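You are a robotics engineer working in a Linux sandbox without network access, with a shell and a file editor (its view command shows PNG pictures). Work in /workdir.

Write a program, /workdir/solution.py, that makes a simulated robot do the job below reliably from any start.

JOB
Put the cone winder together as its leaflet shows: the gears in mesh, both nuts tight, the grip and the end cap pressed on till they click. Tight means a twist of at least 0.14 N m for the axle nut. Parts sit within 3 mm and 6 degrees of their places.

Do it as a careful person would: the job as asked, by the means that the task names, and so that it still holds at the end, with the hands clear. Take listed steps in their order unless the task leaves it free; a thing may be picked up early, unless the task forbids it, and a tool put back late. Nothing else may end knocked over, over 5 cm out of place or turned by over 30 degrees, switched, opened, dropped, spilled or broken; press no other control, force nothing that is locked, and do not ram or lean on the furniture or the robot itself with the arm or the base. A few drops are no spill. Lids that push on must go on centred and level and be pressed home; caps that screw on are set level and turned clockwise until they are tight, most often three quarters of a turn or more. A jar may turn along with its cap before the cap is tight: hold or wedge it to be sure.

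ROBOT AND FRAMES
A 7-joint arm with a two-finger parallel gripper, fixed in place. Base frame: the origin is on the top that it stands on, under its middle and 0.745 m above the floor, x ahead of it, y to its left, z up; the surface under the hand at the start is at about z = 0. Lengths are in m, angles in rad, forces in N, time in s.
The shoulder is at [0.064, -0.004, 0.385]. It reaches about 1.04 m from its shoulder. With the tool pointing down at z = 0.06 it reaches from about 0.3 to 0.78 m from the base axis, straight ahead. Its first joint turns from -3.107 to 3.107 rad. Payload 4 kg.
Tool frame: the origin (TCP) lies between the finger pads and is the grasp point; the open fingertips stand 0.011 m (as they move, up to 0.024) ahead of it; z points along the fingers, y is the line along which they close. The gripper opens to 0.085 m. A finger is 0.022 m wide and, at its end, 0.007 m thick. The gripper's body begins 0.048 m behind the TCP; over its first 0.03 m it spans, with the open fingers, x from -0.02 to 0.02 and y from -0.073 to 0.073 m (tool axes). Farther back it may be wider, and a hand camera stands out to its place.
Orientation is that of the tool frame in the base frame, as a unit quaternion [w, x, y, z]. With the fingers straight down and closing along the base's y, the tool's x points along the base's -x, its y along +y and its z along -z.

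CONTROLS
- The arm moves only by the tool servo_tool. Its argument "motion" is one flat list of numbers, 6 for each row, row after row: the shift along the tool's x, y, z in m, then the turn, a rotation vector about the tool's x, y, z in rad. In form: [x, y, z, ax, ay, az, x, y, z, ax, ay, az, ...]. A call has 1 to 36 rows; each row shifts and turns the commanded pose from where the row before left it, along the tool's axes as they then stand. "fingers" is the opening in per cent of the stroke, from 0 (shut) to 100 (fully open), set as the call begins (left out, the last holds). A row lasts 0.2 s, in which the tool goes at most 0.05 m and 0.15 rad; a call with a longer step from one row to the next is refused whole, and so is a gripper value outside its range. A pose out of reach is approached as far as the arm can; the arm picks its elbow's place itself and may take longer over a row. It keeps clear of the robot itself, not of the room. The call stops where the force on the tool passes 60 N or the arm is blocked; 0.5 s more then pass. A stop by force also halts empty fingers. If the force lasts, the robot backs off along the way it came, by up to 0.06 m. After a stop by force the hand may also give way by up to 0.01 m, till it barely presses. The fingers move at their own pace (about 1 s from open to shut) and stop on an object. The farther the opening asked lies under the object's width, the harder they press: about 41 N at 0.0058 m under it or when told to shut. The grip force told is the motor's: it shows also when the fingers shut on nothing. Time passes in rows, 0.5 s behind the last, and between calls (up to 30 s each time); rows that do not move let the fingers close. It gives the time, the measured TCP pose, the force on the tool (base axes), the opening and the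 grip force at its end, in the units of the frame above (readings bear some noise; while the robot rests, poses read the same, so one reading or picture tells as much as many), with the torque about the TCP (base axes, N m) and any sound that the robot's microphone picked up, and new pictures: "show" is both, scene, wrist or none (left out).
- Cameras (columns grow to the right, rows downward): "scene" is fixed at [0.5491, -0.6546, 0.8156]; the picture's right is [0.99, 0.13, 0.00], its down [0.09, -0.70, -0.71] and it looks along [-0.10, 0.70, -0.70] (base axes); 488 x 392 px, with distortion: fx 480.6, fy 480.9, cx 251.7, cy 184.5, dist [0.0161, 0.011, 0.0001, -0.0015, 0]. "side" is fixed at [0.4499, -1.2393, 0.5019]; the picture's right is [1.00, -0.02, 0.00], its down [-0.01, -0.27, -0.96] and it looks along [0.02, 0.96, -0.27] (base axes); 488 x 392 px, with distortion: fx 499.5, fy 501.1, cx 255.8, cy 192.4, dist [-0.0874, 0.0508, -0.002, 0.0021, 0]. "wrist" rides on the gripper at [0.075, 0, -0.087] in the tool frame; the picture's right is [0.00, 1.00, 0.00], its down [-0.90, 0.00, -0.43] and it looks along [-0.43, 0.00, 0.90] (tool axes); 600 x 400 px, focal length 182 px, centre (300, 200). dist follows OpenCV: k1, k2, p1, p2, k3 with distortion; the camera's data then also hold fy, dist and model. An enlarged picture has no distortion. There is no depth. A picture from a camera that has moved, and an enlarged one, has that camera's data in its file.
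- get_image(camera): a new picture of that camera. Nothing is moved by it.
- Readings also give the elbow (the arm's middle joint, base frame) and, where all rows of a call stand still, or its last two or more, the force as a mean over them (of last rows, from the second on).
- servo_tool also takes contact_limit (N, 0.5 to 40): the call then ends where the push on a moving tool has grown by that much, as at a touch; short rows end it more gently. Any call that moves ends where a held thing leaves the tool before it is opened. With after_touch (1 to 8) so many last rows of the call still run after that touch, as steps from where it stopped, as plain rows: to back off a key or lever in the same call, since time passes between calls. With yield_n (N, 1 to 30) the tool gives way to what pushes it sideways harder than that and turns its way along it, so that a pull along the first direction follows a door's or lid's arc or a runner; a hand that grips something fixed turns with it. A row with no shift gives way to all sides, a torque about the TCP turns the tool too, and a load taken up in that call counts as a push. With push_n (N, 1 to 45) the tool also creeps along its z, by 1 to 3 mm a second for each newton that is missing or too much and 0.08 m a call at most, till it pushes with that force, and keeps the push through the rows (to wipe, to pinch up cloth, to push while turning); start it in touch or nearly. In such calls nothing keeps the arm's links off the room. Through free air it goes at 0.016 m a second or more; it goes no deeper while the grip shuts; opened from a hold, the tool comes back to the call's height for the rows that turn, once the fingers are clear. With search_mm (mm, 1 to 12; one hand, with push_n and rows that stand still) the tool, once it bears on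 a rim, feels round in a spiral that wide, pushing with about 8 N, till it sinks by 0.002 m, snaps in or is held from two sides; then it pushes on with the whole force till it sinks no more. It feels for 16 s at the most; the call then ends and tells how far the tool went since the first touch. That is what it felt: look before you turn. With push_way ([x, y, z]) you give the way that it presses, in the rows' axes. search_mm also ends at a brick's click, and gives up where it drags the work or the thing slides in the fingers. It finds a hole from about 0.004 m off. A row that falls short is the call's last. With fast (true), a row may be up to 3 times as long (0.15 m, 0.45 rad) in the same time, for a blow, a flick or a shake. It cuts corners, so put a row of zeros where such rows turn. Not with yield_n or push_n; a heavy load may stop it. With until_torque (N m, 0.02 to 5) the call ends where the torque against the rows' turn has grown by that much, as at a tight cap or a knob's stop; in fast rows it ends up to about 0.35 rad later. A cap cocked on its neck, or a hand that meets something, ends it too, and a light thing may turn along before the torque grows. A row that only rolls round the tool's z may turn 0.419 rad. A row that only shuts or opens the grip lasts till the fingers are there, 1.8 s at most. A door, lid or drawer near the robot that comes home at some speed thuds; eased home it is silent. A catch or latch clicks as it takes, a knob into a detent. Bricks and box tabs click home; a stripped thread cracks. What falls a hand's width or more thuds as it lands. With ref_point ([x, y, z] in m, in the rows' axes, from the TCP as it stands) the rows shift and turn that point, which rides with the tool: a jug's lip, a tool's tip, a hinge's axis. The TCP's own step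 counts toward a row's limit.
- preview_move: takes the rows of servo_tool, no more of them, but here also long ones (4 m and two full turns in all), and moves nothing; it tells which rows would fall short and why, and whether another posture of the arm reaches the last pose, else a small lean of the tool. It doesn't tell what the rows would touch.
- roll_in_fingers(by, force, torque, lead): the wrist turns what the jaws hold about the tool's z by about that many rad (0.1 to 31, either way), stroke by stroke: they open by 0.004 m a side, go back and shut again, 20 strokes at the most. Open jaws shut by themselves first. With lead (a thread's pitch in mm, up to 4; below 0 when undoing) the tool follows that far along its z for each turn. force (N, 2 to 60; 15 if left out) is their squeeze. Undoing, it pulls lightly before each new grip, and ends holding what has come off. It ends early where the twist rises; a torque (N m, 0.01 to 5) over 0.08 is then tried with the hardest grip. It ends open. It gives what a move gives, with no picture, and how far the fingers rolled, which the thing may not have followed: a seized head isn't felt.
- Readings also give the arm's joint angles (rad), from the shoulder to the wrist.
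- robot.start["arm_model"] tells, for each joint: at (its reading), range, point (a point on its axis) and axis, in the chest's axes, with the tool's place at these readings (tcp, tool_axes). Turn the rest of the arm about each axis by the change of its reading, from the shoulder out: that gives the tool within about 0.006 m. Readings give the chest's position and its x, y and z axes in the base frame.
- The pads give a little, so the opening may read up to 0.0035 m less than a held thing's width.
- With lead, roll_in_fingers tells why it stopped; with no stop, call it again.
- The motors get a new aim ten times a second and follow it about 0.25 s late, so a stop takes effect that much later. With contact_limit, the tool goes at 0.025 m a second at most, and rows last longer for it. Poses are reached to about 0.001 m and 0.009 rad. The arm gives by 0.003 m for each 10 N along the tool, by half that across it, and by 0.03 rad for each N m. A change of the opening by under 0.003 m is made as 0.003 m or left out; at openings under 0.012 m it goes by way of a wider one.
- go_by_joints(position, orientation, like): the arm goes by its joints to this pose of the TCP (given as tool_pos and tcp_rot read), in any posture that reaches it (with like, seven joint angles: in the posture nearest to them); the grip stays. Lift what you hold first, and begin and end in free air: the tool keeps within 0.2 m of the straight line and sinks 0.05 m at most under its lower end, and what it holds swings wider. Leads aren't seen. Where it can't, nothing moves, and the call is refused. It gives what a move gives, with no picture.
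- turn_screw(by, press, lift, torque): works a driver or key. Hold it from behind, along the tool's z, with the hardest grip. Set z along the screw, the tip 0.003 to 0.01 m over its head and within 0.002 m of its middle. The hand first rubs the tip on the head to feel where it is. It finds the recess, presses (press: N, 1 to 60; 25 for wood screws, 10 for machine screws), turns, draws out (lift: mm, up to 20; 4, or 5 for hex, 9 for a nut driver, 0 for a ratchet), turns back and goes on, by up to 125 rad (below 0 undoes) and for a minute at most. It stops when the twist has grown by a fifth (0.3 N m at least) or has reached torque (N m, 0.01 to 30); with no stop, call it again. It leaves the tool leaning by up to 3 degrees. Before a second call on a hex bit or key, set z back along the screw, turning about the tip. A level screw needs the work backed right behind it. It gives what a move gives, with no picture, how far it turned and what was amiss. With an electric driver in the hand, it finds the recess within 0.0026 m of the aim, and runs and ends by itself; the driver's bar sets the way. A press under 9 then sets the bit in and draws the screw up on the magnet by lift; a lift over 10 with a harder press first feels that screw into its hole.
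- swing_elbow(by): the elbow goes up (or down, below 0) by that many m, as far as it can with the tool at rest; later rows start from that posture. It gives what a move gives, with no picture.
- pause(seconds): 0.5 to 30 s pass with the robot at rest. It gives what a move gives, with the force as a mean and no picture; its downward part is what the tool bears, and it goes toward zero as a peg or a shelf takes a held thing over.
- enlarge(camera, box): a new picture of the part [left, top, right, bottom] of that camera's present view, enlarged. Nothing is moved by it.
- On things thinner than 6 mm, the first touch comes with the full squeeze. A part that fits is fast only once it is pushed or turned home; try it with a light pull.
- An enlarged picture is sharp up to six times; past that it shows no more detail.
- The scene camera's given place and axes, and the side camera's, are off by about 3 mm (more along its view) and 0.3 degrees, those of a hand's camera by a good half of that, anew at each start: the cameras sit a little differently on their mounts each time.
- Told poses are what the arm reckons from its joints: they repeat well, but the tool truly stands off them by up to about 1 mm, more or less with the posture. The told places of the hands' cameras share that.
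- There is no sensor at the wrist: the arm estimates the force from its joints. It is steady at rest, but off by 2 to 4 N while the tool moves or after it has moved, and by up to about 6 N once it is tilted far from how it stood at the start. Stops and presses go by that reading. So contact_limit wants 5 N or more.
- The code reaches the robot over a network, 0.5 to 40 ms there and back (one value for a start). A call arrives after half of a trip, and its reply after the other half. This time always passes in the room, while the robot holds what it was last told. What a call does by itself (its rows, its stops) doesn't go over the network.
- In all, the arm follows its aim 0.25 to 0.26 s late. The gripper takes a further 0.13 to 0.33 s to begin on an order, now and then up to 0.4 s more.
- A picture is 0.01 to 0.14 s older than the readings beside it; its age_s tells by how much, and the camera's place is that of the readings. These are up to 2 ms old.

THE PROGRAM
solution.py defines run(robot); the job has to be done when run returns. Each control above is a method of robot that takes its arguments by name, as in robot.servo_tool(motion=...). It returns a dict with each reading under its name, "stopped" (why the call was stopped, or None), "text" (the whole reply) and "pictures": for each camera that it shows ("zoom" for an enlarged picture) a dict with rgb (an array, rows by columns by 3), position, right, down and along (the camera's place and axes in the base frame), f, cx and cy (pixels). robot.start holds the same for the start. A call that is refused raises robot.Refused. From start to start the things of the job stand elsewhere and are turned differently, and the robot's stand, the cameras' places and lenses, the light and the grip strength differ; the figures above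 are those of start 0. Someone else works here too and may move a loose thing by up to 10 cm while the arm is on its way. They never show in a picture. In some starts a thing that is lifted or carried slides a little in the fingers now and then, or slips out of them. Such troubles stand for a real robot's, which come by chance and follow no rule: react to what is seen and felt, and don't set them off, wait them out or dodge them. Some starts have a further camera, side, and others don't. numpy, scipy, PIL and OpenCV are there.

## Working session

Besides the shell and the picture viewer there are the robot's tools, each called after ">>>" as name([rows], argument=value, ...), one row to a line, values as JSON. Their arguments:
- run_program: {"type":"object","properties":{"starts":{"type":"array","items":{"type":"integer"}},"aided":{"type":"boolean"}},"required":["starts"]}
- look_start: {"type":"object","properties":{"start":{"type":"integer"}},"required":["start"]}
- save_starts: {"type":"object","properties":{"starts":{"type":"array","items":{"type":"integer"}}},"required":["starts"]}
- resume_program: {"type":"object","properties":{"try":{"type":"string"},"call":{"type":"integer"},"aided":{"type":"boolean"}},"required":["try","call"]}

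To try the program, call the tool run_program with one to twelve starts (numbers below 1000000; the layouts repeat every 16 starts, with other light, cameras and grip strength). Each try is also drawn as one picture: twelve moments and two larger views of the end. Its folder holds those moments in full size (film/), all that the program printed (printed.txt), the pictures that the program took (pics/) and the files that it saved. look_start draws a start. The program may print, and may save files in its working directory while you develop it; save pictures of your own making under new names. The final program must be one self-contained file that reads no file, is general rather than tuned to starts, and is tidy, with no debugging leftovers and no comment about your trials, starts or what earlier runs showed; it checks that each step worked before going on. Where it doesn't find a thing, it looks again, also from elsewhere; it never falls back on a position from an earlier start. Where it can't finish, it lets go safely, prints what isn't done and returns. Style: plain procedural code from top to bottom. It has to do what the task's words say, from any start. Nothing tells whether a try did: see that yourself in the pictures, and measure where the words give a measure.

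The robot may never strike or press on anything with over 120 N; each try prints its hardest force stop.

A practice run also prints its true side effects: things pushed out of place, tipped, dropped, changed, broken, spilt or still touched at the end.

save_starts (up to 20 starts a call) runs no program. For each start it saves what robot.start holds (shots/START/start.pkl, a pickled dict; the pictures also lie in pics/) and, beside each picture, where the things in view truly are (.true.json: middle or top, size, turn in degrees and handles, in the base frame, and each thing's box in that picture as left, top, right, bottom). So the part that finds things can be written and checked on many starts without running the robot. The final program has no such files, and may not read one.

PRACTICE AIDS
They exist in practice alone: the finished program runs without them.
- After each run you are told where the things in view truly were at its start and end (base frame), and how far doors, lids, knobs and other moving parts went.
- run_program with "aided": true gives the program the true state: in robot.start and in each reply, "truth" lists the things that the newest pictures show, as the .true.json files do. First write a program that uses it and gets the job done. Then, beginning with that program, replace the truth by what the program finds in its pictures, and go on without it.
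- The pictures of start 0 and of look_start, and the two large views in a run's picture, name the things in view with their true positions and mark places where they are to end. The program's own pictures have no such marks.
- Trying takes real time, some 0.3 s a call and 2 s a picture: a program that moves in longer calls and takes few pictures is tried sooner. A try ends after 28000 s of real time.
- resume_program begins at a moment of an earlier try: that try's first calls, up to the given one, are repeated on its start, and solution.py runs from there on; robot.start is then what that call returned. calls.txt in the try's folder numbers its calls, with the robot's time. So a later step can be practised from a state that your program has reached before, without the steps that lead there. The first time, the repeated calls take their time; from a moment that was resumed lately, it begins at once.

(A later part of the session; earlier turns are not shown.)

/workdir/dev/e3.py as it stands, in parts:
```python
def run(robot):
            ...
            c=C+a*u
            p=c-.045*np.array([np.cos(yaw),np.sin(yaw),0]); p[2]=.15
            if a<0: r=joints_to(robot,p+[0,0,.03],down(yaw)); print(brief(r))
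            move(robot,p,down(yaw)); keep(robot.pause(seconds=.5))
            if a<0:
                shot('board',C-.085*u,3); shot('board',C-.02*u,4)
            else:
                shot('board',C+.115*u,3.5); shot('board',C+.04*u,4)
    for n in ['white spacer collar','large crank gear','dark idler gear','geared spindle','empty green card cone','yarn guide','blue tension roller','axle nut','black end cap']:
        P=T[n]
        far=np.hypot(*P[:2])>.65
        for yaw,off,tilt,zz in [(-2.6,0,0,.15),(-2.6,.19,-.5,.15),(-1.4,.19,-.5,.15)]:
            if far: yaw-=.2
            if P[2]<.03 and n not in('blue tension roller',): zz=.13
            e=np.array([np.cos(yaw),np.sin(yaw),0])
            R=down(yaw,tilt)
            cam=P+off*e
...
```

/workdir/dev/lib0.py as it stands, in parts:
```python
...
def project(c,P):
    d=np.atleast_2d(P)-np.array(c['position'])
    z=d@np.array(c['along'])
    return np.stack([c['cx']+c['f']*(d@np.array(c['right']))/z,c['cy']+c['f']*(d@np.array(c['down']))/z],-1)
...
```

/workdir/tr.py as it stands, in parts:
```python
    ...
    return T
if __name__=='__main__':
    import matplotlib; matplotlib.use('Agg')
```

View /workdir/pics/a.png

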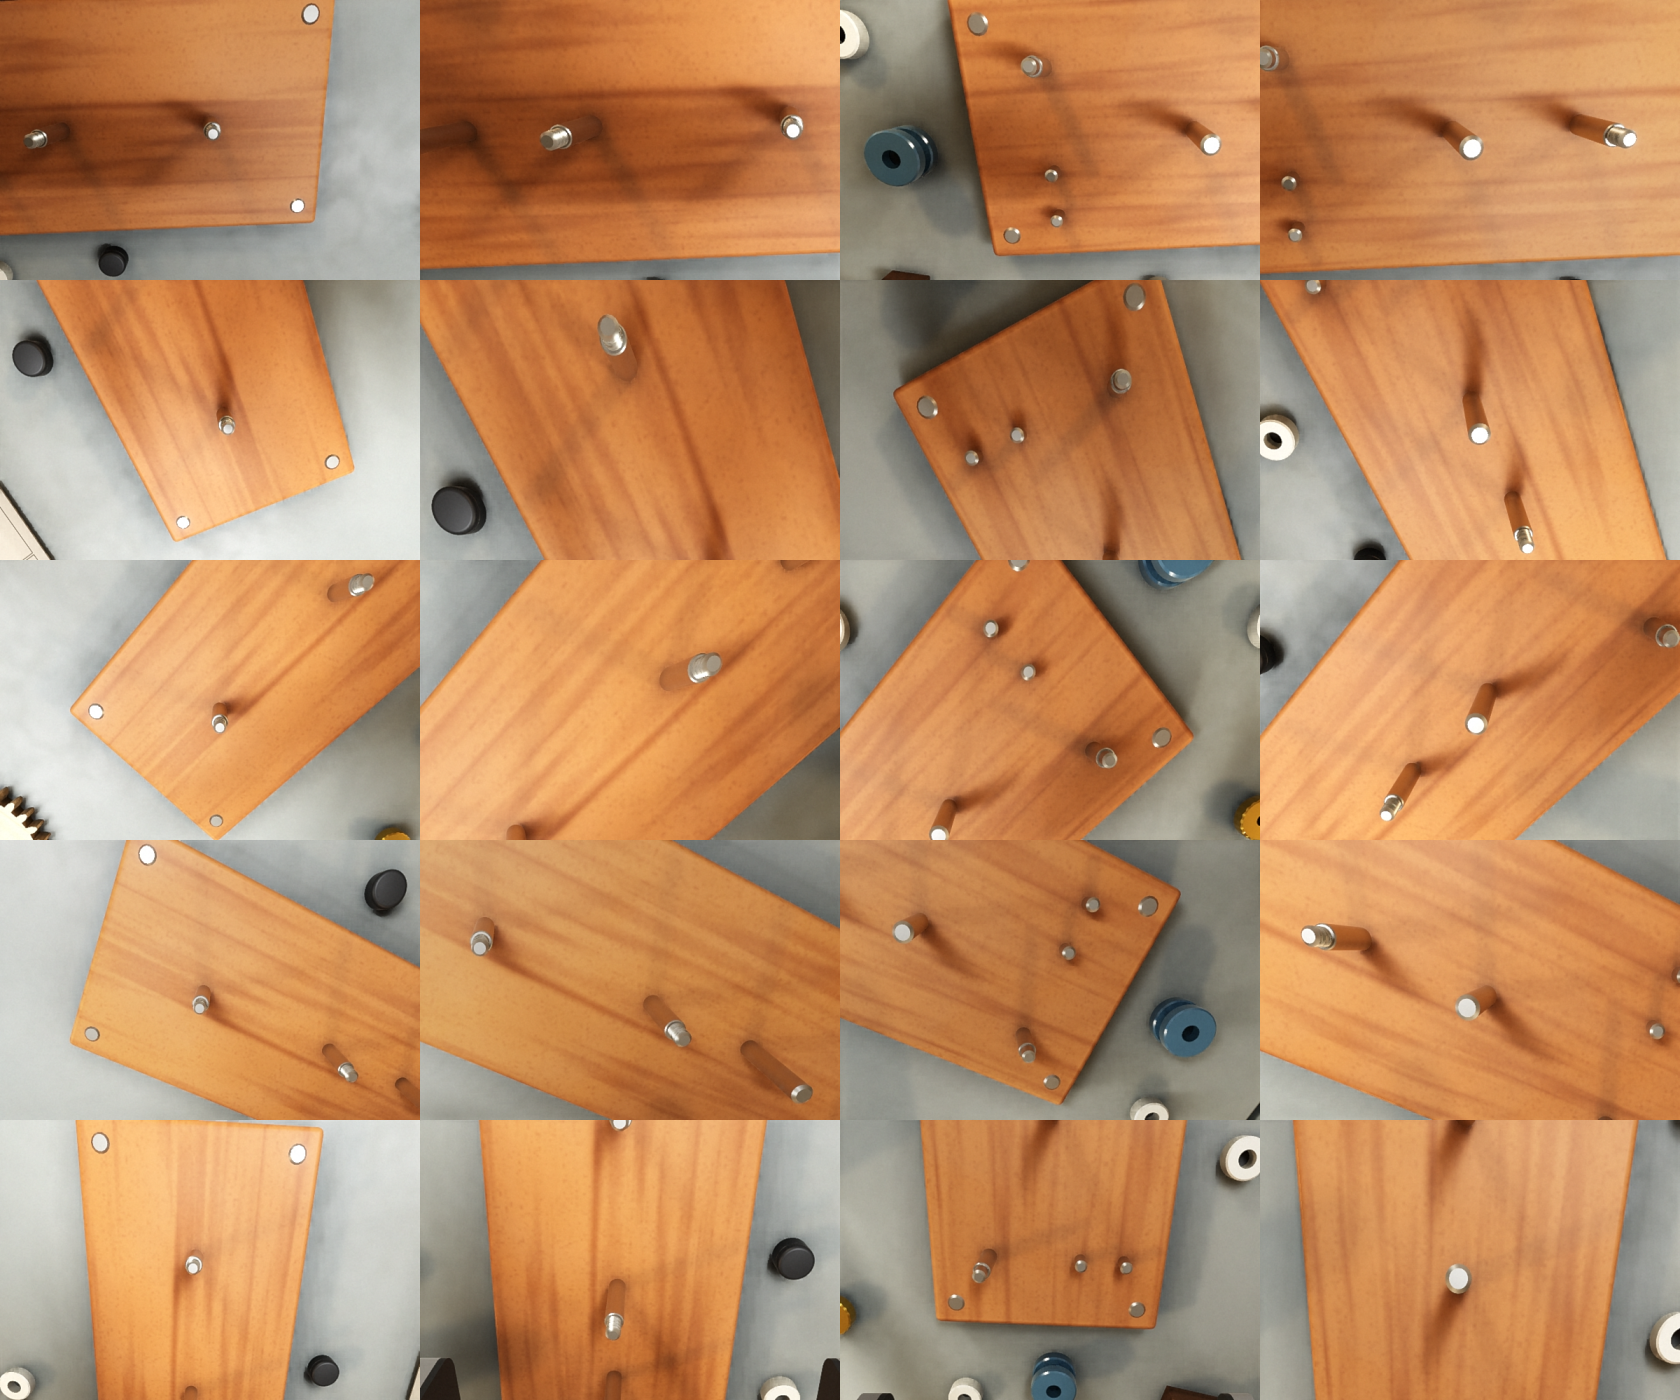

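View /workdir/pics/b.png

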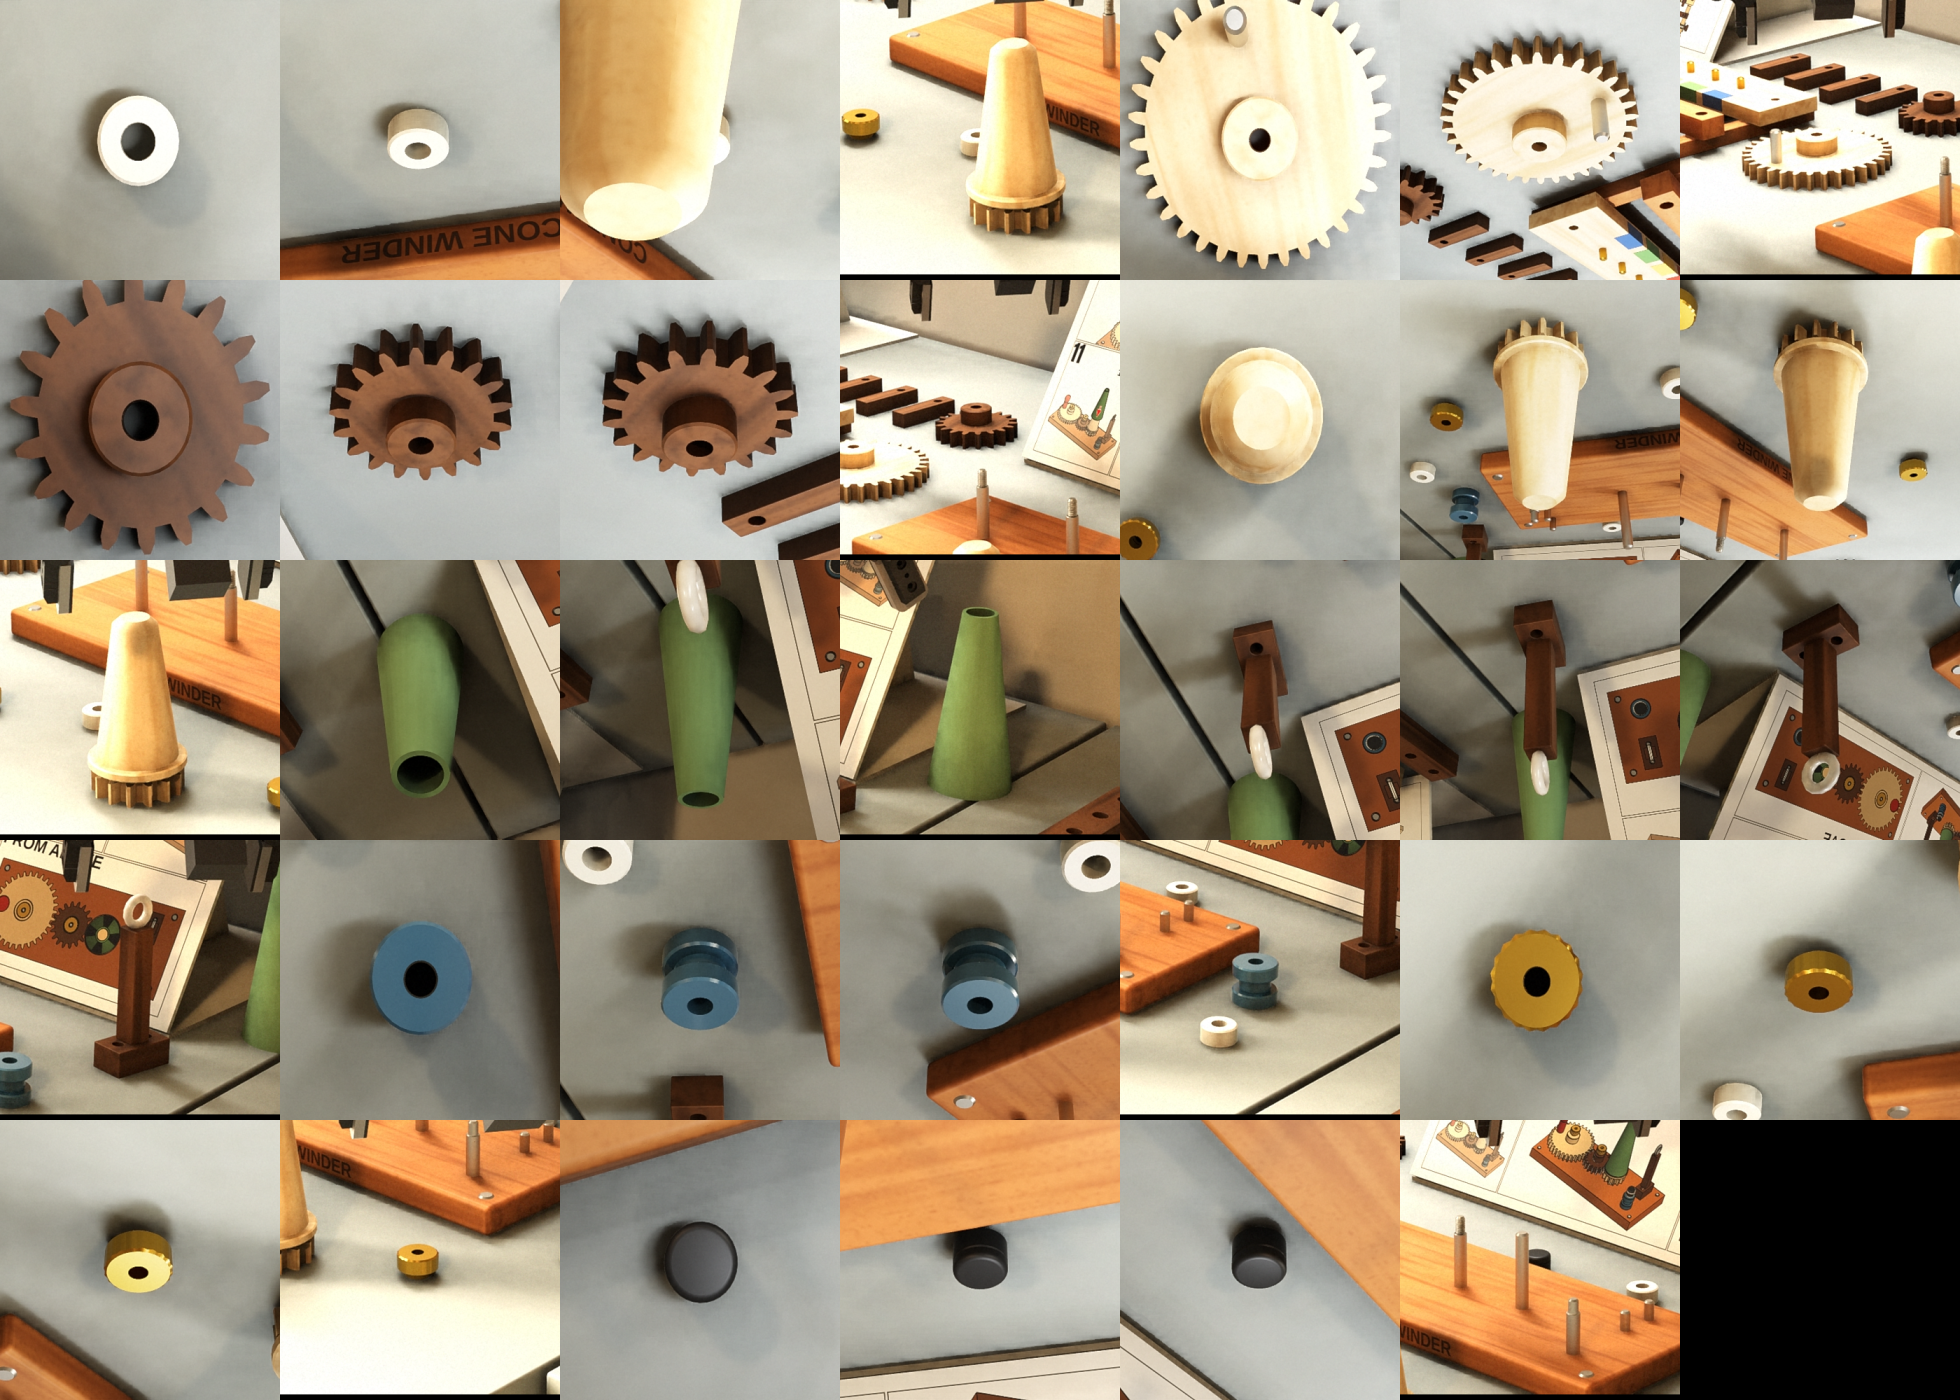

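```bash
cd /workdir; cat > dev/util.py <<'EOF'
import pickle,numpy as np,cv2
from PIL import Image
def sheet(ims,out,cols,sc=1):
    h=max(i.shape[0] for i in ims);w=max(i.shape[1] for i in ims)
    M=np.zeros((h*((len(ims)+cols-1)//cols),w*cols,3),np.uint8)
    for k,i in enumerate(ims): M[(k//cols)*h:(k//cols)*h+i.shape[0],(k%cols)*w:(k%cols)*w+i.shape[1]]=i
    Image.fromarray(cv2.resize(M,None,fx=sc,fy=sc,interpolation=cv2.INTER_AREA) if sc!=1 else M).save(out)
EOF
cat > dev/ba0.py <<'EOF'
import sys; sys.path.insert(0,'dev')
from util import *; from lib0 import *
from scipy.optimize import least_squares
D=[d[1] for d in pickle.load(open('runs/006_start0/data.pkl','rb')) if d[0]=='board']
def ray(c,uv):
    d=np.array(c['along'])+np.array(c['right'])*(uv[0]-c['cx'])/c['f']+np.array(c['down'])*(uv[1]-c['cy'])/c['f']; return d/np.linalg.norm(d)
B=[]
for i,c in enumerate(D):
    im=c['rgb'].astype(float); s=(im[...,0]-im[...,2])/(im[...,0]+im[...,2]+1)
    m=(s<.25).astype(np.uint8)
    n,l,st,ce=cv2.connectedComponentsWithStats(m)
    for k in range(1,n):
        x,y,w,h,a=st[k]
        if 100<a<2500 and x>1 and y>1 and x+w<599 and y+h<399: B.append((i,ce[k],a))
O=np.array([D[b[0]]['position'] for b in B]);U=np.array([ray(D[b[0]],b[1]) for b in B])
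used=np.zeros(len(B),bool);PT=[]
while 1:
    best=None
    for i in np.where(~used)[0]:
        for z in np.arange(.01,.08,.001):
            P=O[i]+U[i]*(z-O[i,2])/U[i,2]
            d=np.linalg.norm(np.cross(P-O,U),axis=1); sc=np.sum(np.maximum(0,1-d/.004)*~used)
            if best is None or sc>best[0]: best=(sc,P,(d<.004)&~used)
    if best is None or best[2].sum()<3: break
    used|=best[2];PT.append((best[1],np.where(best[2])[0]))
def cam(c,x):
    A=np.array([c['right'],c['down'],c['along']]).T
    A2=A@Rot.from_rotvec(x[3:6]).as_matrix()
    return dict(c,position=c['position']+A@x[:3],right=A2[:,0],down=A2[:,1],along=A2[:,2])
def res(x):
    r=[]
    for j,(P,idx) in enumerate(PT):
        for i in idx: r+=list(project(cam(D[B[i][0]],x),x[6+3*j:9+3*j])[0]-B[i][1])
    return np.r_[r,x[:3]/.002*.5,x[3:6]/.003*.5]
s=least_squares(res,np.r_[np.zeros(6),np.ravel([p[0] for p in PT])],loss='soft_l1',x_scale=.001)
print(s.x[:6]*1e3,np.median(np.abs(s.fun)))
P=s.x[6:].reshape(-1,3)
scr=P[P[:,2]<.024]; C=scr.mean(0); u=np.linalg.svd(scr[:,:2]-C[:2])[2][0]; u*=np.sign(u[0]); v=np.array([-u[1],u[0]])
print(C,np.degrees(np.arctan2(u[1],u[0])))
for p,q in zip(P,PT): print(np.round([(p-C)[:2]@u*1e3,(p-C)[:2]@v*1e3,p[2]*1e3],2),len(q[1]), np.round(np.median([2e3*np.sqrt(B[i][2]/np.pi)*np.linalg.norm(p-O[i])/D[B[i][0]]['f'] for i in q[1]]),1))
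pickle.dump((s.x[:6],C,u),open('dev/cal0.pkl','wb'))
EOF
python3 dev/ba0.py
```

```text
[-0.09626937 -2.74245634 -0.12290556  0.97698929 -0.18778403  0.16941461] 0.24054035679017716
[ 0.4878023  -0.02994944 -0.00584952] -43.87540134469405
[-24.87  -3.52  23.46] 8 11.3
[88.54 13.81 -8.8 ] 7 6.6
[ 9.19 -3.28 34.28] 7 9.8
[-119.33   -1.55   21.75] 7 9.3
[88.99 39.67 -8.32] 6 6.9
[ 87.16 -39.74  13.54] 5 8.9
[-51.08  -1.89  25.36] 4 11.0
[117.29 -61.58 -21.67] 5 10.5
[-178.58  -56.67  -22.04] 5 9.8
[119.61  50.73 -21.07] 4 10.0
[-178.82   58.86  -29.48] 4 19.4
```

```bash
cd /workdir; cat >> dev/ba0.py <<'EOF'
print('---')
PT0=PT
def res2(x): return np.r_[res(x),(x[6+3*7+2]-.019)*1e4,(x[6+3*8+2]-.019)*1e4]
s=least_squares(res2,s.x,loss='soft_l1',x_scale=.001)
for it in range(3):
    x=s.x; P=list(x[6:].reshape(-1,3)); Q=[]
    for p in P:
        if all(np.linalg.norm((p-q)[:2])>.012 for q in Q): Q.append(p)
    PT=[(p,[i for i,b in enumerate(B) if np.linalg.norm(project(cam(D[b[0]],x),p)[0]-b[1])<(25 if it==0 else 8)]) for p in Q]
    s=least_squares(res,np.r_[x[:6],np.ravel(Q)],loss='soft_l1',x_scale=.001)
print(s.x[:6]*1e3,np.median(np.abs(s.fun)))
P=s.x[6:].reshape(-1,3)
scr=P[np.argsort(P[:,2])[:4]]; C=scr.mean(0); u=np.linalg.svd(scr[:,:2]-C[:2])[2][0]; u*=np.sign(u[0]); v=np.array([-u[1],u[0]])
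print(C,np.degrees(np.arctan2(u[1],u[0])))
for p,q in zip(P,PT): print(np.round([(p-C)[:2]@u*1e3,(p-C)[:2]@v*1e3,p[2]*1e3],2),len(q[1]), np.round(np.median([2e3*np.sqrt(B[i][2]/np.pi)*np.linalg.norm(p-O[i])/D[B[i][0]]['f'] for i in q[1]]),1))
pickle.dump((s.x[:6],C,u),open('dev/cal0.pkl','wb'))
EOF
python3 dev/ba0.py | sed -n '/---/,$p'
```

```text
---
[-0.08153203  0.22033315  3.76229664 -0.68513456 -0.15074715 -0.05484728] 0.31378913555310817
[ 0.46476507 -0.00987737  0.01197357] -45.397731596087944
[-7.04 -0.64 52.37] 12 9.8
[112.63  16.04  24.42] 7 5.7
[45.   -0.38 60.63] 8 8.5
[-87.79  -1.18  50.  ] 7 8.1
[112.43  38.2   24.78] 6 6.0
[112.74 -29.83  43.14] 5 7.7
[138.89 -47.71  13.66] 5 9.1
[-137.19  -49.67   13.15] 5 8.5
[138.27  48.31  14.19] 4 8.6
[-139.97   49.07    6.89] 4 16.8
```

```bash
cd /workdir; cat > dev/vis0.py <<'EOF'
import numpy as np, cv2
from scipy.spatial.transform import Rotation as Rot
from scipy.optimize import least_squares
MM=.001
def pose(p=(0,0,0),turn=(0,0,0)):
    T=np.eye(4); T[:3,:3]=Rot.from_rotvec(turn).as_matrix(); T[:3,3]=p; return T
def apply(T,P): return np.asarray(P)@T[:3,:3].T+T[:3,3]
inv=np.linalg.inv
def lathe(profile,at=(0,0),sides=32):
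    a=np.arange(sides)*2*np.pi/sides
    return np.array([np.c_[at[0]+r*np.cos(a),at[1]+r*np.sin(a),0*a+z] for r,z in profile])*MM
def prism(outline,z0,z1,core=.01):
    o=np.array(outline,float); c=o.mean(0); k=c+(o-c)*core
    return np.array([np.c_[r,np.full(len(o),z)] for r,z in ((k,z0),(o,z0),(o,z1),(k,z1))])*MM
def block(x,y,z0,z1,at=(0,0)):
    return prism(np.array([(-x,-y),(x,-y),(x,y),(-x,y)])+at,z0,z1)
def teeth(n,z0,z1,flank):
    side=[(r,-w) for r,w in flank]+[(r,w) for r,w in flank[::-1]]
    return prism([(r*np.cos(a+w/r),r*np.sin(a+w/r)) for a in np.arange(n)*2*np.pi/n for r,w in side],z0,z1)
def solid(*grids,spacing=1.5):
    quads,normals,rows=[],[],[]
    for V in grids:
        W=np.roll(V,-1,1)
        Q=np.stack([V[:-1],W[:-1],W[1:],V[1:]],2)
        N=np.cross(Q[:,:,2]-Q[:,:,0],Q[:,:,3]-Q[:,:,1]); N/=np.linalg.norm(N,axis=-1,keepdims=True)+1e-15
        quads.append(Q.reshape(-1,4,3)); normals.append(N.reshape(-1,3))
        rows.append(np.stack([V[1:-1],W[1:-1],N[:-1],N[1:]],2).reshape(-1,4,3))
        rows.append(np.stack([V[:-1],V[1:],np.roll(N,1,1),N],2).reshape(-1,4,3))
    E=np.concatenate(rows); E=E[np.sum(E[:,2]*E[:,3],1)<.99999]
    length=np.linalg.norm(E[:,1]-E[:,0],axis=1)
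    n=np.maximum(1,np.round(length/(spacing*MM))).astype(int)
    i=np.repeat(np.arange(len(E)),n); t=np.concatenate([(np.arange(k)+.5)/k for k in n])
    return dict(quads=np.concatenate(quads),normals=np.concatenate(normals),points=E[i,0]+t[:,None]*(E[i,1]-E[i,0]),
        along=(E[i,1]-E[i,0])/length[i,None],faces=E[i,2:],weight=(length/n)[i],crease=np.sum(E[i,2]*E[i,3],1)<.8)
def pixels(pic,C):
    return C[...,:2]/C[...,2:]*pic['f']+pic['c']
def hidden(model,eye,P):
    Q,N=model['quads'],model['normals']
    h=np.sum((eye-Q[:,0])*N,1); Q,N,h=Q[h>0]-eye,N[h>0],h[h>0]
    D=P-eye
    side=np.cross(Q,np.roll(Q,-1,1))
    hit=(D@N.T+h<-.0003)
    for k in range(4): hit&=D@side[:,k].T<=0
    return hit.any(1)
def outline(model,pic,T,covers=()):
    V=inv(pic['T'])@T; eye=inv(V)[:3,3]
    facing=np.einsum('ijk,ik->ij',model['faces'],eye-model['points'])>0
    i=np.flatnonzero((facing[:,0]!=facing[:,1])|(facing[:,0]&model['crease']))
    i=i[~hidden(model,eye,model['points'][i])]
    for m,U in covers: i=i[~hidden(m,apply(inv(U),pic['T'][:3,3]),apply(inv(U)@T,model['points'][i]))]
    P=model['points'][i]; uv=pixels(pic,apply(V,P))
    d=pixels(pic,apply(V,P+1e-4*model['along'][i]))-uv
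    size=np.linalg.norm(d,axis=1)+1e-9
    ok=(uv>3).all(1)&(uv<np.array(pic['rgb'].shape[1::-1])-4).all(1)
    return i[ok],uv[ok],(np.c_[-d[:,1],d[:,0]]/size[:,None])[ok],(size*model['weight'][i]*1e4)[ok]
def slopes(pic,blur):
    key=('slopes',blur)
    if key not in pic:
        im=cv2.GaussianBlur(np.sqrt(pic['rgb'].astype(np.float32)+4),(0,0),blur)
        pic[key]=[cv2.Sobel(im,cv2.CV_32F,*d,scale=blur/8) for d in ((1,0),(0,1))]
    return pic[key]
def sample(im,uv):
    uv=uv.astype(np.float32)
    return cv2.remap(im,uv[...,0],uv[...,1],cv2.INTER_LINEAR)
def strength(pic,uv,n,blur):
    gx,gy=(sample(g,uv) for g in slopes(pic,blur))
    a,b=n[:,0,None,None],n[:,1,None,None]
    return np.linalg.norm(gx*a+gy*b,axis=-1),np.linalg.norm(gy*a-gx*b,axis=-1)
def support(pic,uv,n,blur):
    s,t=strength(pic,uv,n,blur)
    return (s*s-t*t)/(s*s+t*t+.12**2)*(.6+.4*s/(s+.6))
def best_shift(pic,uv,n,w,reach,step=2,blur=1.5):
    k=slice(None,None,len(uv)//150+1); uv,n,w=uv[k],n[k],w[k]
    g=np.arange(-reach,reach+.1,step); G=np.stack(np.meshgrid(g,g),-1).reshape(-1,2)
    s=w@support(pic,uv[:,None]+G,n,blur)/w.sum()
    return G[np.argmax(s)],s.max()
def nearest_edges(pic,uv,n,reach,blur=1.):
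    d=np.arange(-reach-.5,reach+.6,.5)
    s,t=strength(pic,uv[:,None]+d[:,None]*n[:,None],n,blur)
    peak=(s[:,1:-1]>=s[:,:-2])&(s[:,1:-1]>s[:,2:])&(s[:,1:-1]>1.5*t[:,1:-1])
    q=peak*s[:,1:-1]/(s[:,1:-1]+.25)*np.exp(-(d[1:-1]/reach)**2)
    k=np.argmax(q,1); r=np.arange(len(k))
    a,b,c=s[r,k],s[r,k+1],s[r,k+2]
    off=d[k+1]+.25*np.clip((a-c)/(a-2*b+c-1e-9),-1,1)
    return off,(q[r,k]>0)*b*b/(b*b+.15**2)
def picture(z,cal=None):
    T=np.eye(4); T[:3,:3]=np.array([z['right'],z['down'],z['along']]).T; T[:3,3]=z['position']
    return dict(told=T,T=T if cal is None else T@pose(cal[:3],cal[3:6]),f=z['f'],c=np.array([z['cx'],z['cy']])-.5,rgb=z['rgb'])
def draw(pic,model,T,covers=(),k=1):
    im=cv2.resize(pic['rgb'],None,fx=k,fy=k,interpolation=cv2.INTER_CUBIC)
    for u in outline(model,pic,T,covers)[1]: cv2.circle(im,tuple(int(round(v)) for v in ((u+.5)*k-.5)*8),6,(255,0,255),-1,cv2.LINE_AA,3)
    return im
EOF
cat > dev/dims.py <<'EOF'
import sys; sys.path.insert(0,'dev')
from util import *; from vis0 import *
D=pickle.load(open('runs/006_start0/data.pkl','rb'))
def board(d):
    z=d['z']
    g=[lathe([(d['sr'],z-1),(d['sr'],z+.1),(d['sr']-1,z+1.1),(.1,z+1.1)],(a*d['sx'],b*d['sy']),24) for a in(-1,1) for b in(-1,1)]
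    for x in (d['a1'],d['a2']):
        h,t=d['sh'],d['top']
        g.append(lathe([(4,z),(4,h-.6),(3.4,h),(3,h),(3,t-1),(2,t),(.1,t)],(x,d['ay']),24))
    t=d['t3']; g.append(lathe([(4,z),(4,t-1.2),(2.8,t),(.1,t)],(d['a3'],d['ay']),24))
    h,t=d['rh'],d['rt']; g.append(lathe([(4,z),(4,h-.6),(3.4,h),(3,h),(3,t-1),(2,t),(.1,t)],(d['rx'],d['ry']),24))
    for y in(d['g1'],d['g2']): t=d['gt']; g.append(lathe([(3,z),(3,t-1),(2,t),(.1,t)],(d['gx'],y),24))
    return g
def collar(d): return [lathe([(d['hole'],0),(d['r'],0),(d['r'],d['h']),(d['hole'],d['h']),(d['hole'],1)])]
def crank(d): return [teeth(34,0,d['t'],[(d['root'],d['w0']),(51,d['w1']),(d['tip'],d['w2'])]),lathe([(d['r'],d['t']),(d['r'],d['h']),(d['hole'],d['h']),(d['hole'],d['t'])]),lathe([(d['pr'],d['t']),(d['pr'],d['ph']-1),(d['pr']-1,d['ph']),(.1,d['ph'])],(d['px'],d['py']),24)]
def idler(d): return [teeth(19,0,d['t'],[(d['root'],d['w0']),(28.5,d['w1']),(d['tip'],d['w2'])]),lathe([(d['r'],d['t']),(d['r'],d['h']),(d['hole'],d['h']),(d['hole'],d['t'])])]
def spindle(d): return [teeth(15,0,d['t'],[(d['root'],d['w0']),(22.5,d['w1']),(d['tip'],d['w2'])]),lathe([(.1,d['f0']),(d['fr'],d['f0']),(d['fr'],d['f1']),(d['r0'],d['f1']),(d['r1'],d['z1']),(d['r2'],d['h']),(.1,d['h'])])]
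def cone(d): return [lathe([(.1,0),(d['r0'],0),(d['r1'],d['h']),(d['r2'],d['h']),(d['r2']+2,d['h']-15)])]
def roller(d): return [lathe([(.1,0),(d['r'],0),(d['r'],d['z0']),(d['g'],d['z1']),(d['g'],d['z2']),(d['r'],d['z3']),(d['r'],d['h']-.8),(d['r']-.8,d['h']),(d['hole'],d['h']),(d['hole'],1)])]
def nut(d): return [lathe([(.1,0),(7,0),(7,d['z0']),(d['r'],d['z0']),(d['r'],d['h']-.6),(d['r']-.6,d['h']),(d['hole'],d['h']),(d['hole'],1)])]
def cap(d): return [lathe([(.1,0),(d['r'],0),(d['r'],d['h']-1.5),(d['r']-.45,d['h']-.45),(d['r']-1.5,d['h']),(.1,d['h'])])]
def guide(d):
    a=np.linspace(-np.pi,np.pi,13)
    ring=apply(pose((0,0,d['rz']*MM),(0,np.pi/2,0)),lathe(np.c_[d['R']+d['r']*np.cos(a),d['r']*np.sin(a)],sides=24))
    return [block(d['fx'],d['fy'],0,d['fz']),block(d['px'],d['py'],d['fz'],d['pz']),ring]+[lathe([(d['hole']+.1,d['fz']+.02),(d['hole'],d['fz']+.02),(d['hole'],d['fz']-1)],(0,s*d['hy']),16) for s in(-1,1)]
O={'board':[board,dict(z=18,sr=4.5,sx=138,sy=48,a1=-87,a2=-7.5,a3=44.5,ay=0,sh=52,top=62,t3=66,rh=42,rt=50,rx=112,ry=-30,gx=112,g1=16,g2=38,gt=30),[.4648,-.0099,np.radians(-45.4)]],
'white spacer collar':[collar,dict(r=10,h=10,hole=4.3),[.38,-.091,0]],
'large crank gear':[crank,dict(t=12,root=47.3,tip=54,w0=2.4,w1=2,w2=.8,r=14.5,h=24,hole=4.3,pr=4,ph=36,px=-36,py=0),[.302,.223,np.radians(44)]],
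'dark idler gear':[idler,dict(t=12,root=24.8,tip=31.5,w0=2.2,w1=2,w2=.8,r=12,h=24,hole=4.3),[.387,.317,np.radians(64)]],
'geared spindle':[spindle,dict(t=14,root=18.8,tip=25.5,w0=2.2,w1=2,w2=.8,f0=14,f1=18,fr=26,r0=22,r1=12.5,z1=93,r2=8,h=99),[.406,-.177,np.radians(29)]],
'empty green card cone':[cone,dict(r0=25.5,r1=10,r2=8,h=110),[.777,-.055,0]],
'yarn guide':[guide,dict(fx=11,fy=20,fz=16,px=7,py=7,pz=88,rz=96,R=7.5,r=2.5,hole=3.2,hy=11),[.678,-.093,np.radians(123)]],
'blue tension roller':[roller,dict(r=13,h=24,hole=4.3,z0=7,z1=10,z2=14,z3=17,g=9),[.6,-.139,0]],
'axle nut':[nut,dict(r=11,h=13,hole=3.1,z0=4),[.486,-.202,0]],
'black end cap':[cap,dict(r=9,h=13),[.508,.064,0]]}
cal=np.array([-.08,1.6,.8,-.7,-.15,0])*1e-3
def TT(x): return pose((x[0],x[1],0),(0,0,x[2]))
import os
if os.path.exists('dev/dims.pkl'):
    cal,old=pickle.load(open('dev/dims.pkl','rb'))
    for k in old: O[k][1].update({a:b for a,b in old[k][0].items() if a in O[k][1]}); O[k][2]=old[k][1]
def show(names,out,cols=4,sc=1,k=1):
    ims=[]
    for n in names:
        f,d,x=O[n]; m=solid(*f(d))
        for t,z,r in D:
            if t==n and r: ims.append(draw(picture(z,cal),m,TT(x),k=k)[:,100*k:500*k] if n!='board' else draw(picture(z,cal),m,TT(x),k=k))
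    sheet(ims,out,cols,sc)
def fitdims(names,free,reach,fitcal=False,shift=0):
    global cal
    keys=[(n,k) for n in names for k in O[n][1] if free(n,k)]
    obs=[]
    for j,n in enumerate(names):
        f,d,x=O[n]; m=solid(*f(d),spacing=1e3 if 0 else 1.5)
        # point sensitivities to the dimensions, through per-edge fractions
        base=f(d)
        def pts(g):
            E=np.concatenate([e for V in g for e in (np.stack([V[1:-1],np.roll(V,-1,1)[1:-1]],2).reshape(-1,2,3),np.stack([V[:-1],V[1:]],2).reshape(-1,2,3))]); return E
        E0=pts(base); dE={k:(pts(f({**d,k:d[k]+.01}))-E0)/.01 for nn,k in keys if nn==n}
        for t,z,r in D:
            if t!=n or not r: continue
            pic=picture(z,cal); i,uv,nr,w=outline(m,pic,TT(x))
            if len(i)<10: continue
            sh=best_shift(pic,uv,nr,w,shift)[0] if shift else 0
            off,q=nearest_edges(pic,uv+sh,nr,reach); P=m['points'][i]
            a=E0[:,0];b=E0[:,1]-a; tt=np.clip(np.einsum('ijk,jk->ij',P[:,None]-a,b)/(np.sum(b*b,1)+1e-18),0,1)
            e=np.argmin(np.linalg.norm(P[:,None]-a-tt[...,None]*b,axis=2),1); tt=tt[np.arange(len(e)),e][:,None]
            J=np.zeros((len(P),3,len(keys)))
            for c,(nn,k) in enumerate(keys):
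                if nn==n: J[:,:,c]=dE[k][e,0]*(1-tt)+dE[k][e,1]*tt
            obs.append((j,pic,P,J,uv+sh+off[:,None]*nr,nr,np.sqrt(q*w/w.sum()*100)))
    nk=len(keys)
    def res(v):
        c=cal+(v[nk:nk+6]*1e-3 if fitcal else 0); r=[]
        for a,(j,pic,P,J,uv,nr,q) in enumerate(obs):
            x=np.array(O[names[j]][2])+v[nk+6+3*j:nk+9+3*j]*[1e-3,1e-3,1e-2]
            r.append(q*np.sum((pixels(pic,apply(inv(pic['told']@pose(c[:3],c[3:]))@TT(x),P+J@v[:nk]))-uv)*nr,1))
        return np.r_[np.concatenate(r),v*.3]
    s=least_squares(res,np.zeros(nk+6+3*len(names)),loss='soft_l1',f_scale=.5,max_nfev=8); v=s.x
    for (n,k),dv in zip(keys,v): O[n][1][k]+=dv
    if fitcal: cal=cal+v[nk:nk+6]*1e-3
    for j,n in enumerate(names): O[n][2]=np.array(O[n][2])+v[nk+6+3*j:nk+9+3*j]*[1e-3,1e-3,1e-2]
    print('rms',np.round(np.median(np.abs(s.fun)),3),'cal',np.round(cal*1e3,2))
def report(names):
    for n in names: print(n,{k:round(float(v),2) for k,v in O[n][1].items()},np.round(O[n][2][:2],4),round(np.degrees(O[n][2][2]),1))
def save(): pickle.dump((cal,{k:(v[1],v[2]) for k,v in O.items()}),open('dev/dims.pkl','wb'))
if __name__=='__main__':
    A=['white spacer collar','dark idler gear','blue tension roller','axle nut','large crank gear']
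    fitdims(A,lambda n,k:False,4,True,24); fitdims(A,lambda n,k:False,4,True,8)
    for r in (5,3,3): fitdims(A,lambda n,k:k not in('h','ph'),r,True)
    report(A)
    B=['board']
    fitdims(B,lambda n,k:k=='z',4,False,24)
    for r in (10,6,4,3): fitdims(B,lambda n,k:True,r)
    report(B); save()
    show(A,'pics/a.png',5,1); show(B,'pics/b.png',4,.8)
EOF
time python3 dev/dims.py
```

```text
rms 0.421 cal [-0.2   1.93  0.51 -0.43 -0.6  -0.28]
rms 0.295 cal [ 0.68  2.65  0.33  3.19 -4.27 -4.8 ]
rms 0.27 cal [ 0.97  3.34 -0.33  5.67 -4.78 -5.4 ]
rms 0.173 cal [ 0.91  3.62 -0.5   6.62 -4.46 -4.61]
rms 0.17 cal [ 0.93  3.66 -0.56  6.75 -4.47 -4.58]
white spacer collar {'r': 10.12, 'h': 10.0, 'hole': 4.24} [ 0.3823 -0.0919] 1.3
dark idler gear {'t': 11.99, 'root': 25.31, 'tip': 31.94, 'w0': 2.53, 'w1': 1.72, 'w2': 0.72, 'r': 12.06, 'h': 24.0, 'hole': 4.31} [0.3888 0.3166] 64.2
blue tension roller {'r': 13.07, 'h': 24.0, 'hole': 4.12, 'z0': 7.15, 'z1': 8.98, 'z2': 14.0, 'z3': 16.85, 'g': 9.27} [ 0.6014 -0.1396] -1.1
axle nut {'r': 11.02, 'h': 13.0, 'hole': 3.23, 'z0': 4.53} [ 0.4882 -0.203 ] -0.8
large crank gear {'t': 12.07, 'root': 47.78, 'tip': 54.61, 'w0': 2.99, 'w1': 1.69, 'w2': 0.66, 'r': 14.81, 'h': 24.0, 'hole': 4.14, 'pr': 3.96, 'ph': 36.0, 'px': -37.21, 'py': 1.11} [0.304  0.2222] 45.7
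rms 0.539 cal [ 0.93  3.66 -0.56  6.75 -4.47 -4.58]
rms 0.522 cal [ 0.93  3.66 -0.56  6.75 -4.47 -4.58]
rms 0.369 cal [ 0.93  3.66 -0.56  6.75 -4.47 -4.58]
rms 0.315 cal [ 0.93  3.66 -0.56  6.75 -4.47 -4.58]
rms 0.269 cal [ 0.93  3.66 -0.56  6.75 -4.47 -4.58]
board {'z': 16.13, 'sr': 4.52, 'sx': 138.73, 'sy': 48.57, 'a1': -88.08, 'a2': -7.36, 'a3': 44.2, 'ay': -0.02, 'sh': 53.33, 'top': 64.62, 't3': 66.98, 'rh': 43.37, 'rt': 51.84, 'rx': 112.06, 'ry': -30.11, 'gx': 112.04, 'g1': 16.0, 'g2': 38.11, 'gt': 30.14} [ 0.465 -0.011] -44.9
real	0m20.902s
user	0m32.262s
sys	0m1.350s
```

View /workdir/pics/a.png

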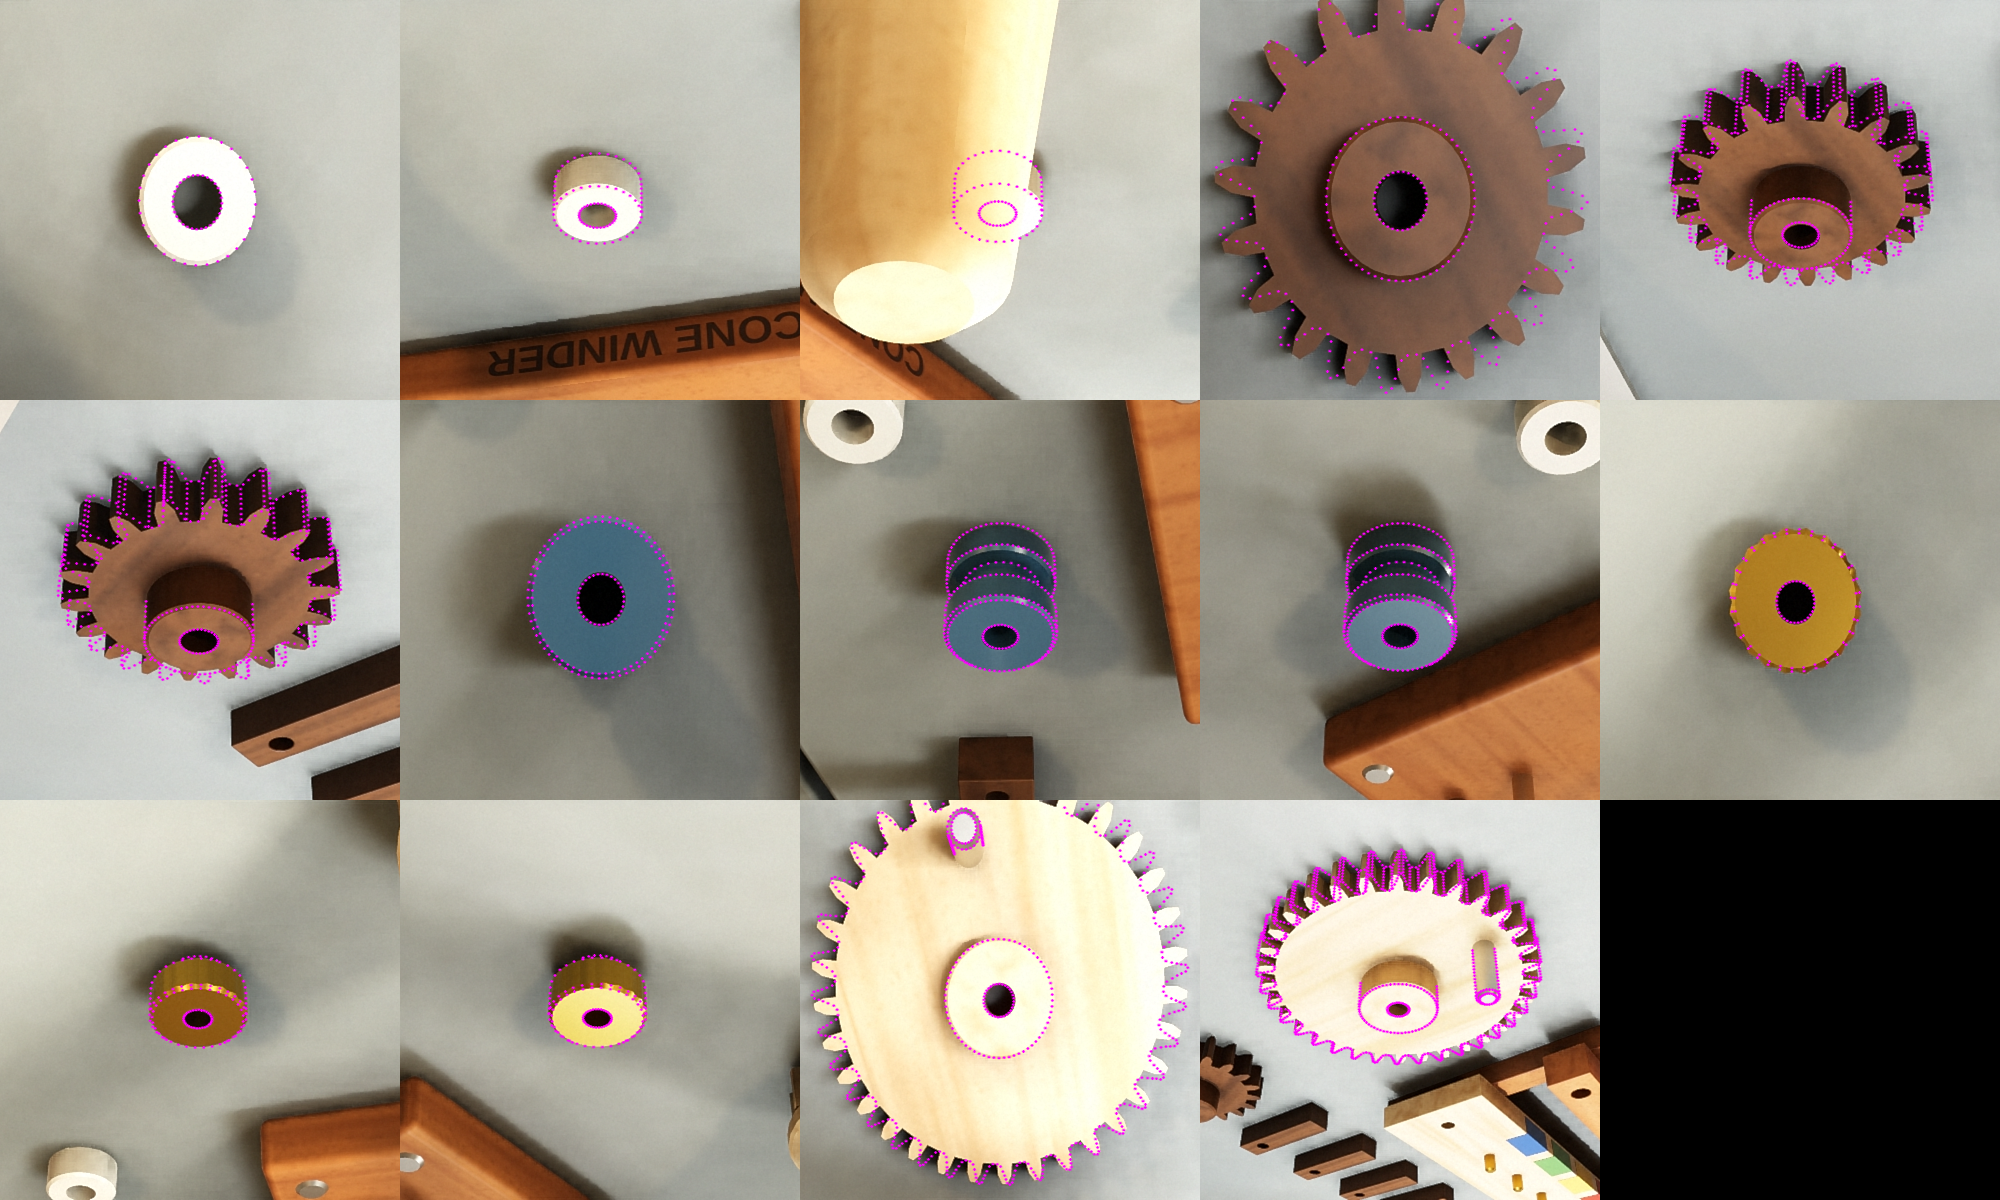

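```bash
cd /workdir; python3 - <<'EOF'
import sys; sys.path.insert(0,'dev')
from dims import *
for n,r,z in [('large crank gear',51,12),('dark idler gear',28.5,12)]:
    pic=picture([d[1] for d in D if d[0]==n][1],cal); a=np.arange(720)*np.pi/360
    uv=pixels(pic,apply(inv(pic['T'])@TT(O[n][2]),np.c_[r*np.cos(a),r*np.sin(a),0*a+z]*MM))
    v=sample(pic['rgb'].astype(np.float32),uv[None])[0]; F=np.abs(np.fft.rfft(v[:,0]-v[:,2])); F[:8]=0; print(n,np.argsort(-F)[:3],np.sort(F)[::-1][:3])
EOF
sed -i 's/teeth(34,/teeth(32,/; s/teeth(19,/teeth(18,/; s/teeth(15,/teeth(14,/' dev/dims.py
cat > dev/dims2.py <<'EOF'
import sys; sys.path.insert(0,'dev')
import dims; from dims import *
dims.cal=np.array([-.08,1.6,.8,-.7,-.15,0])*1e-3
O['large crank gear'][2]=[.302,.223,np.radians(44)];O['large crank gear'][1].update(py=0)
O['dark idler gear'][2]=[.387,.317,np.radians(64)]
A=['white spacer collar','dark idler gear','blue tension roller','axle nut','large crank gear','board']
fitdims(A,lambda n,k:False,4,False,24)
for r in (5,3,3): fitdims(A,lambda n,k:n=='board' or k not in('h','ph'),r,True)
report(A)
B=['geared spindle','empty green card cone','yarn guide','black end cap']
fitdims(B,lambda n,k:False,4,False,16)
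for r in (12,8,5,3,3): fitdims(B,lambda n,k:True,r)
report(B); save()
show(B+['dark idler gear'],'pics/a.png',5,1); show(['board'],'pics/b.png',4,.8)
EOF
python3 dev/dims2.py
```

```text
large crank gear [31 32 33] [6179.2373 3178.851  2414.2258]
dark idler gear [18 19 54] [15156.541   2888.8408  2668.728 ]
rms 0.427 cal [-0.08  1.6   0.8  -0.7  -0.15  0.  ]
rms 0.252 cal [-0.04  2.17 -0.04  0.72 -0.64 -0.16]
rms 0.18 cal [ 0.05  2.36 -0.21  1.38 -1.14 -0.43]
rms 0.181 cal [ 0.07  2.48 -0.31  1.77 -1.28 -0.49]
white spacer collar {'r': 10.1, 'h': 10.0, 'hole': 4.23} [ 0.3823 -0.0917] 3.4
dark idler gear {'t': 12.08, 'root': 25.49, 'tip': 32.33, 'w0': 2.42, 'w1': 2.17, 'w2': 0.09, 'r': 12.38, 'h': 24.0, 'hole': 4.26} [0.3873 0.3174] 57.9
blue tension roller {'r': 13.06, 'h': 24.0, 'hole': 4.1, 'z0': 7.24, 'z1': 9.04, 'z2': 14.0, 'z3': 16.88, 'g': 9.24} [ 0.6014 -0.1395] -1.7
axle nut {'r': 10.99, 'h': 13.0, 'hole': 3.23, 'z0': 4.52} [ 0.4882 -0.2029] 0.4
large crank gear {'t': 11.8, 'root': 47.73, 'tip': 54.33, 'w0': 2.4, 'w1': 2.31, 'w2': 0.88, 'r': 14.9, 'h': 24.0, 'hole': 4.13, 'pr': 3.94, 'ph': 36.0, 'px': -37.1, 'py': 0.01} [0.3038 0.2225] 44.3
board {'z': 17.31, 'sr': 4.55, 'sx': 138.32, 'sy': 48.28, 'a1': -88.12, 'a2': -7.38, 'a3': 44.23, 'ay': -0.09, 'sh': 54.03, 'top': 64.15, 't3': 66.69, 'rh': 42.99, 'rt': 51.45, 'rx': 112.03, 'ry': -30.13, 'gx': 112.03, 'g1': 15.95, 'g2': 37.95, 'gt': 30.25} [ 0.465  -0.0109] -45.0
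rms 0.384 cal [ 0.07  2.48 -0.31  1.77 -1.28 -0.49]
rms 0.223 cal [ 0.07  2.48 -0.31  1.77 -1.28 -0.49]
rms 0.189 cal [ 0.07  2.48 -0.31  1.77 -1.28 -0.49]
rms 0.171 cal [ 0.07  2.48 -0.31  1.77 -1.28 -0.49]
rms 0.153 cal [ 0.07  2.48 -0.31  1.77 -1.28 -0.49]
rms 0.153 cal [ 0.07  2.48 -0.31  1.77 -1.28 -0.49]
geared spindle {'t': 14.02, 'root': 18.87, 'tip': 25.51, 'w0': 2.53, 'w1': 2.01, 'w2': 0.95, 'f0': 15.65, 'f1': 19.2, 'fr': 27.2, 'r0': 22.62, 'r1': 12.73, 'z1': 94.91, 'r2': 8.08, 'h': 99.24} [ 0.4073 -0.1772] 29.4
empty green card cone {'r0': 25.39, 'r1': 10.52, 'r2': 8.36, 'h': 110.56} [ 0.7796 -0.0548] 0.7
yarn guide {'fx': 10.82, 'fy': 19.64, 'fz': 16.34, 'px': 6.82, 'py': 6.58, 'pz': 86.82, 'rz': 96.36, 'R': 7.85, 'r': 2.67, 'hole': 3.39, 'hy': 10.85} [ 0.6792 -0.0933] 122.6
black end cap {'r': 9.01, 'h': 12.43} [0.5101 0.064 ] -1.9
```

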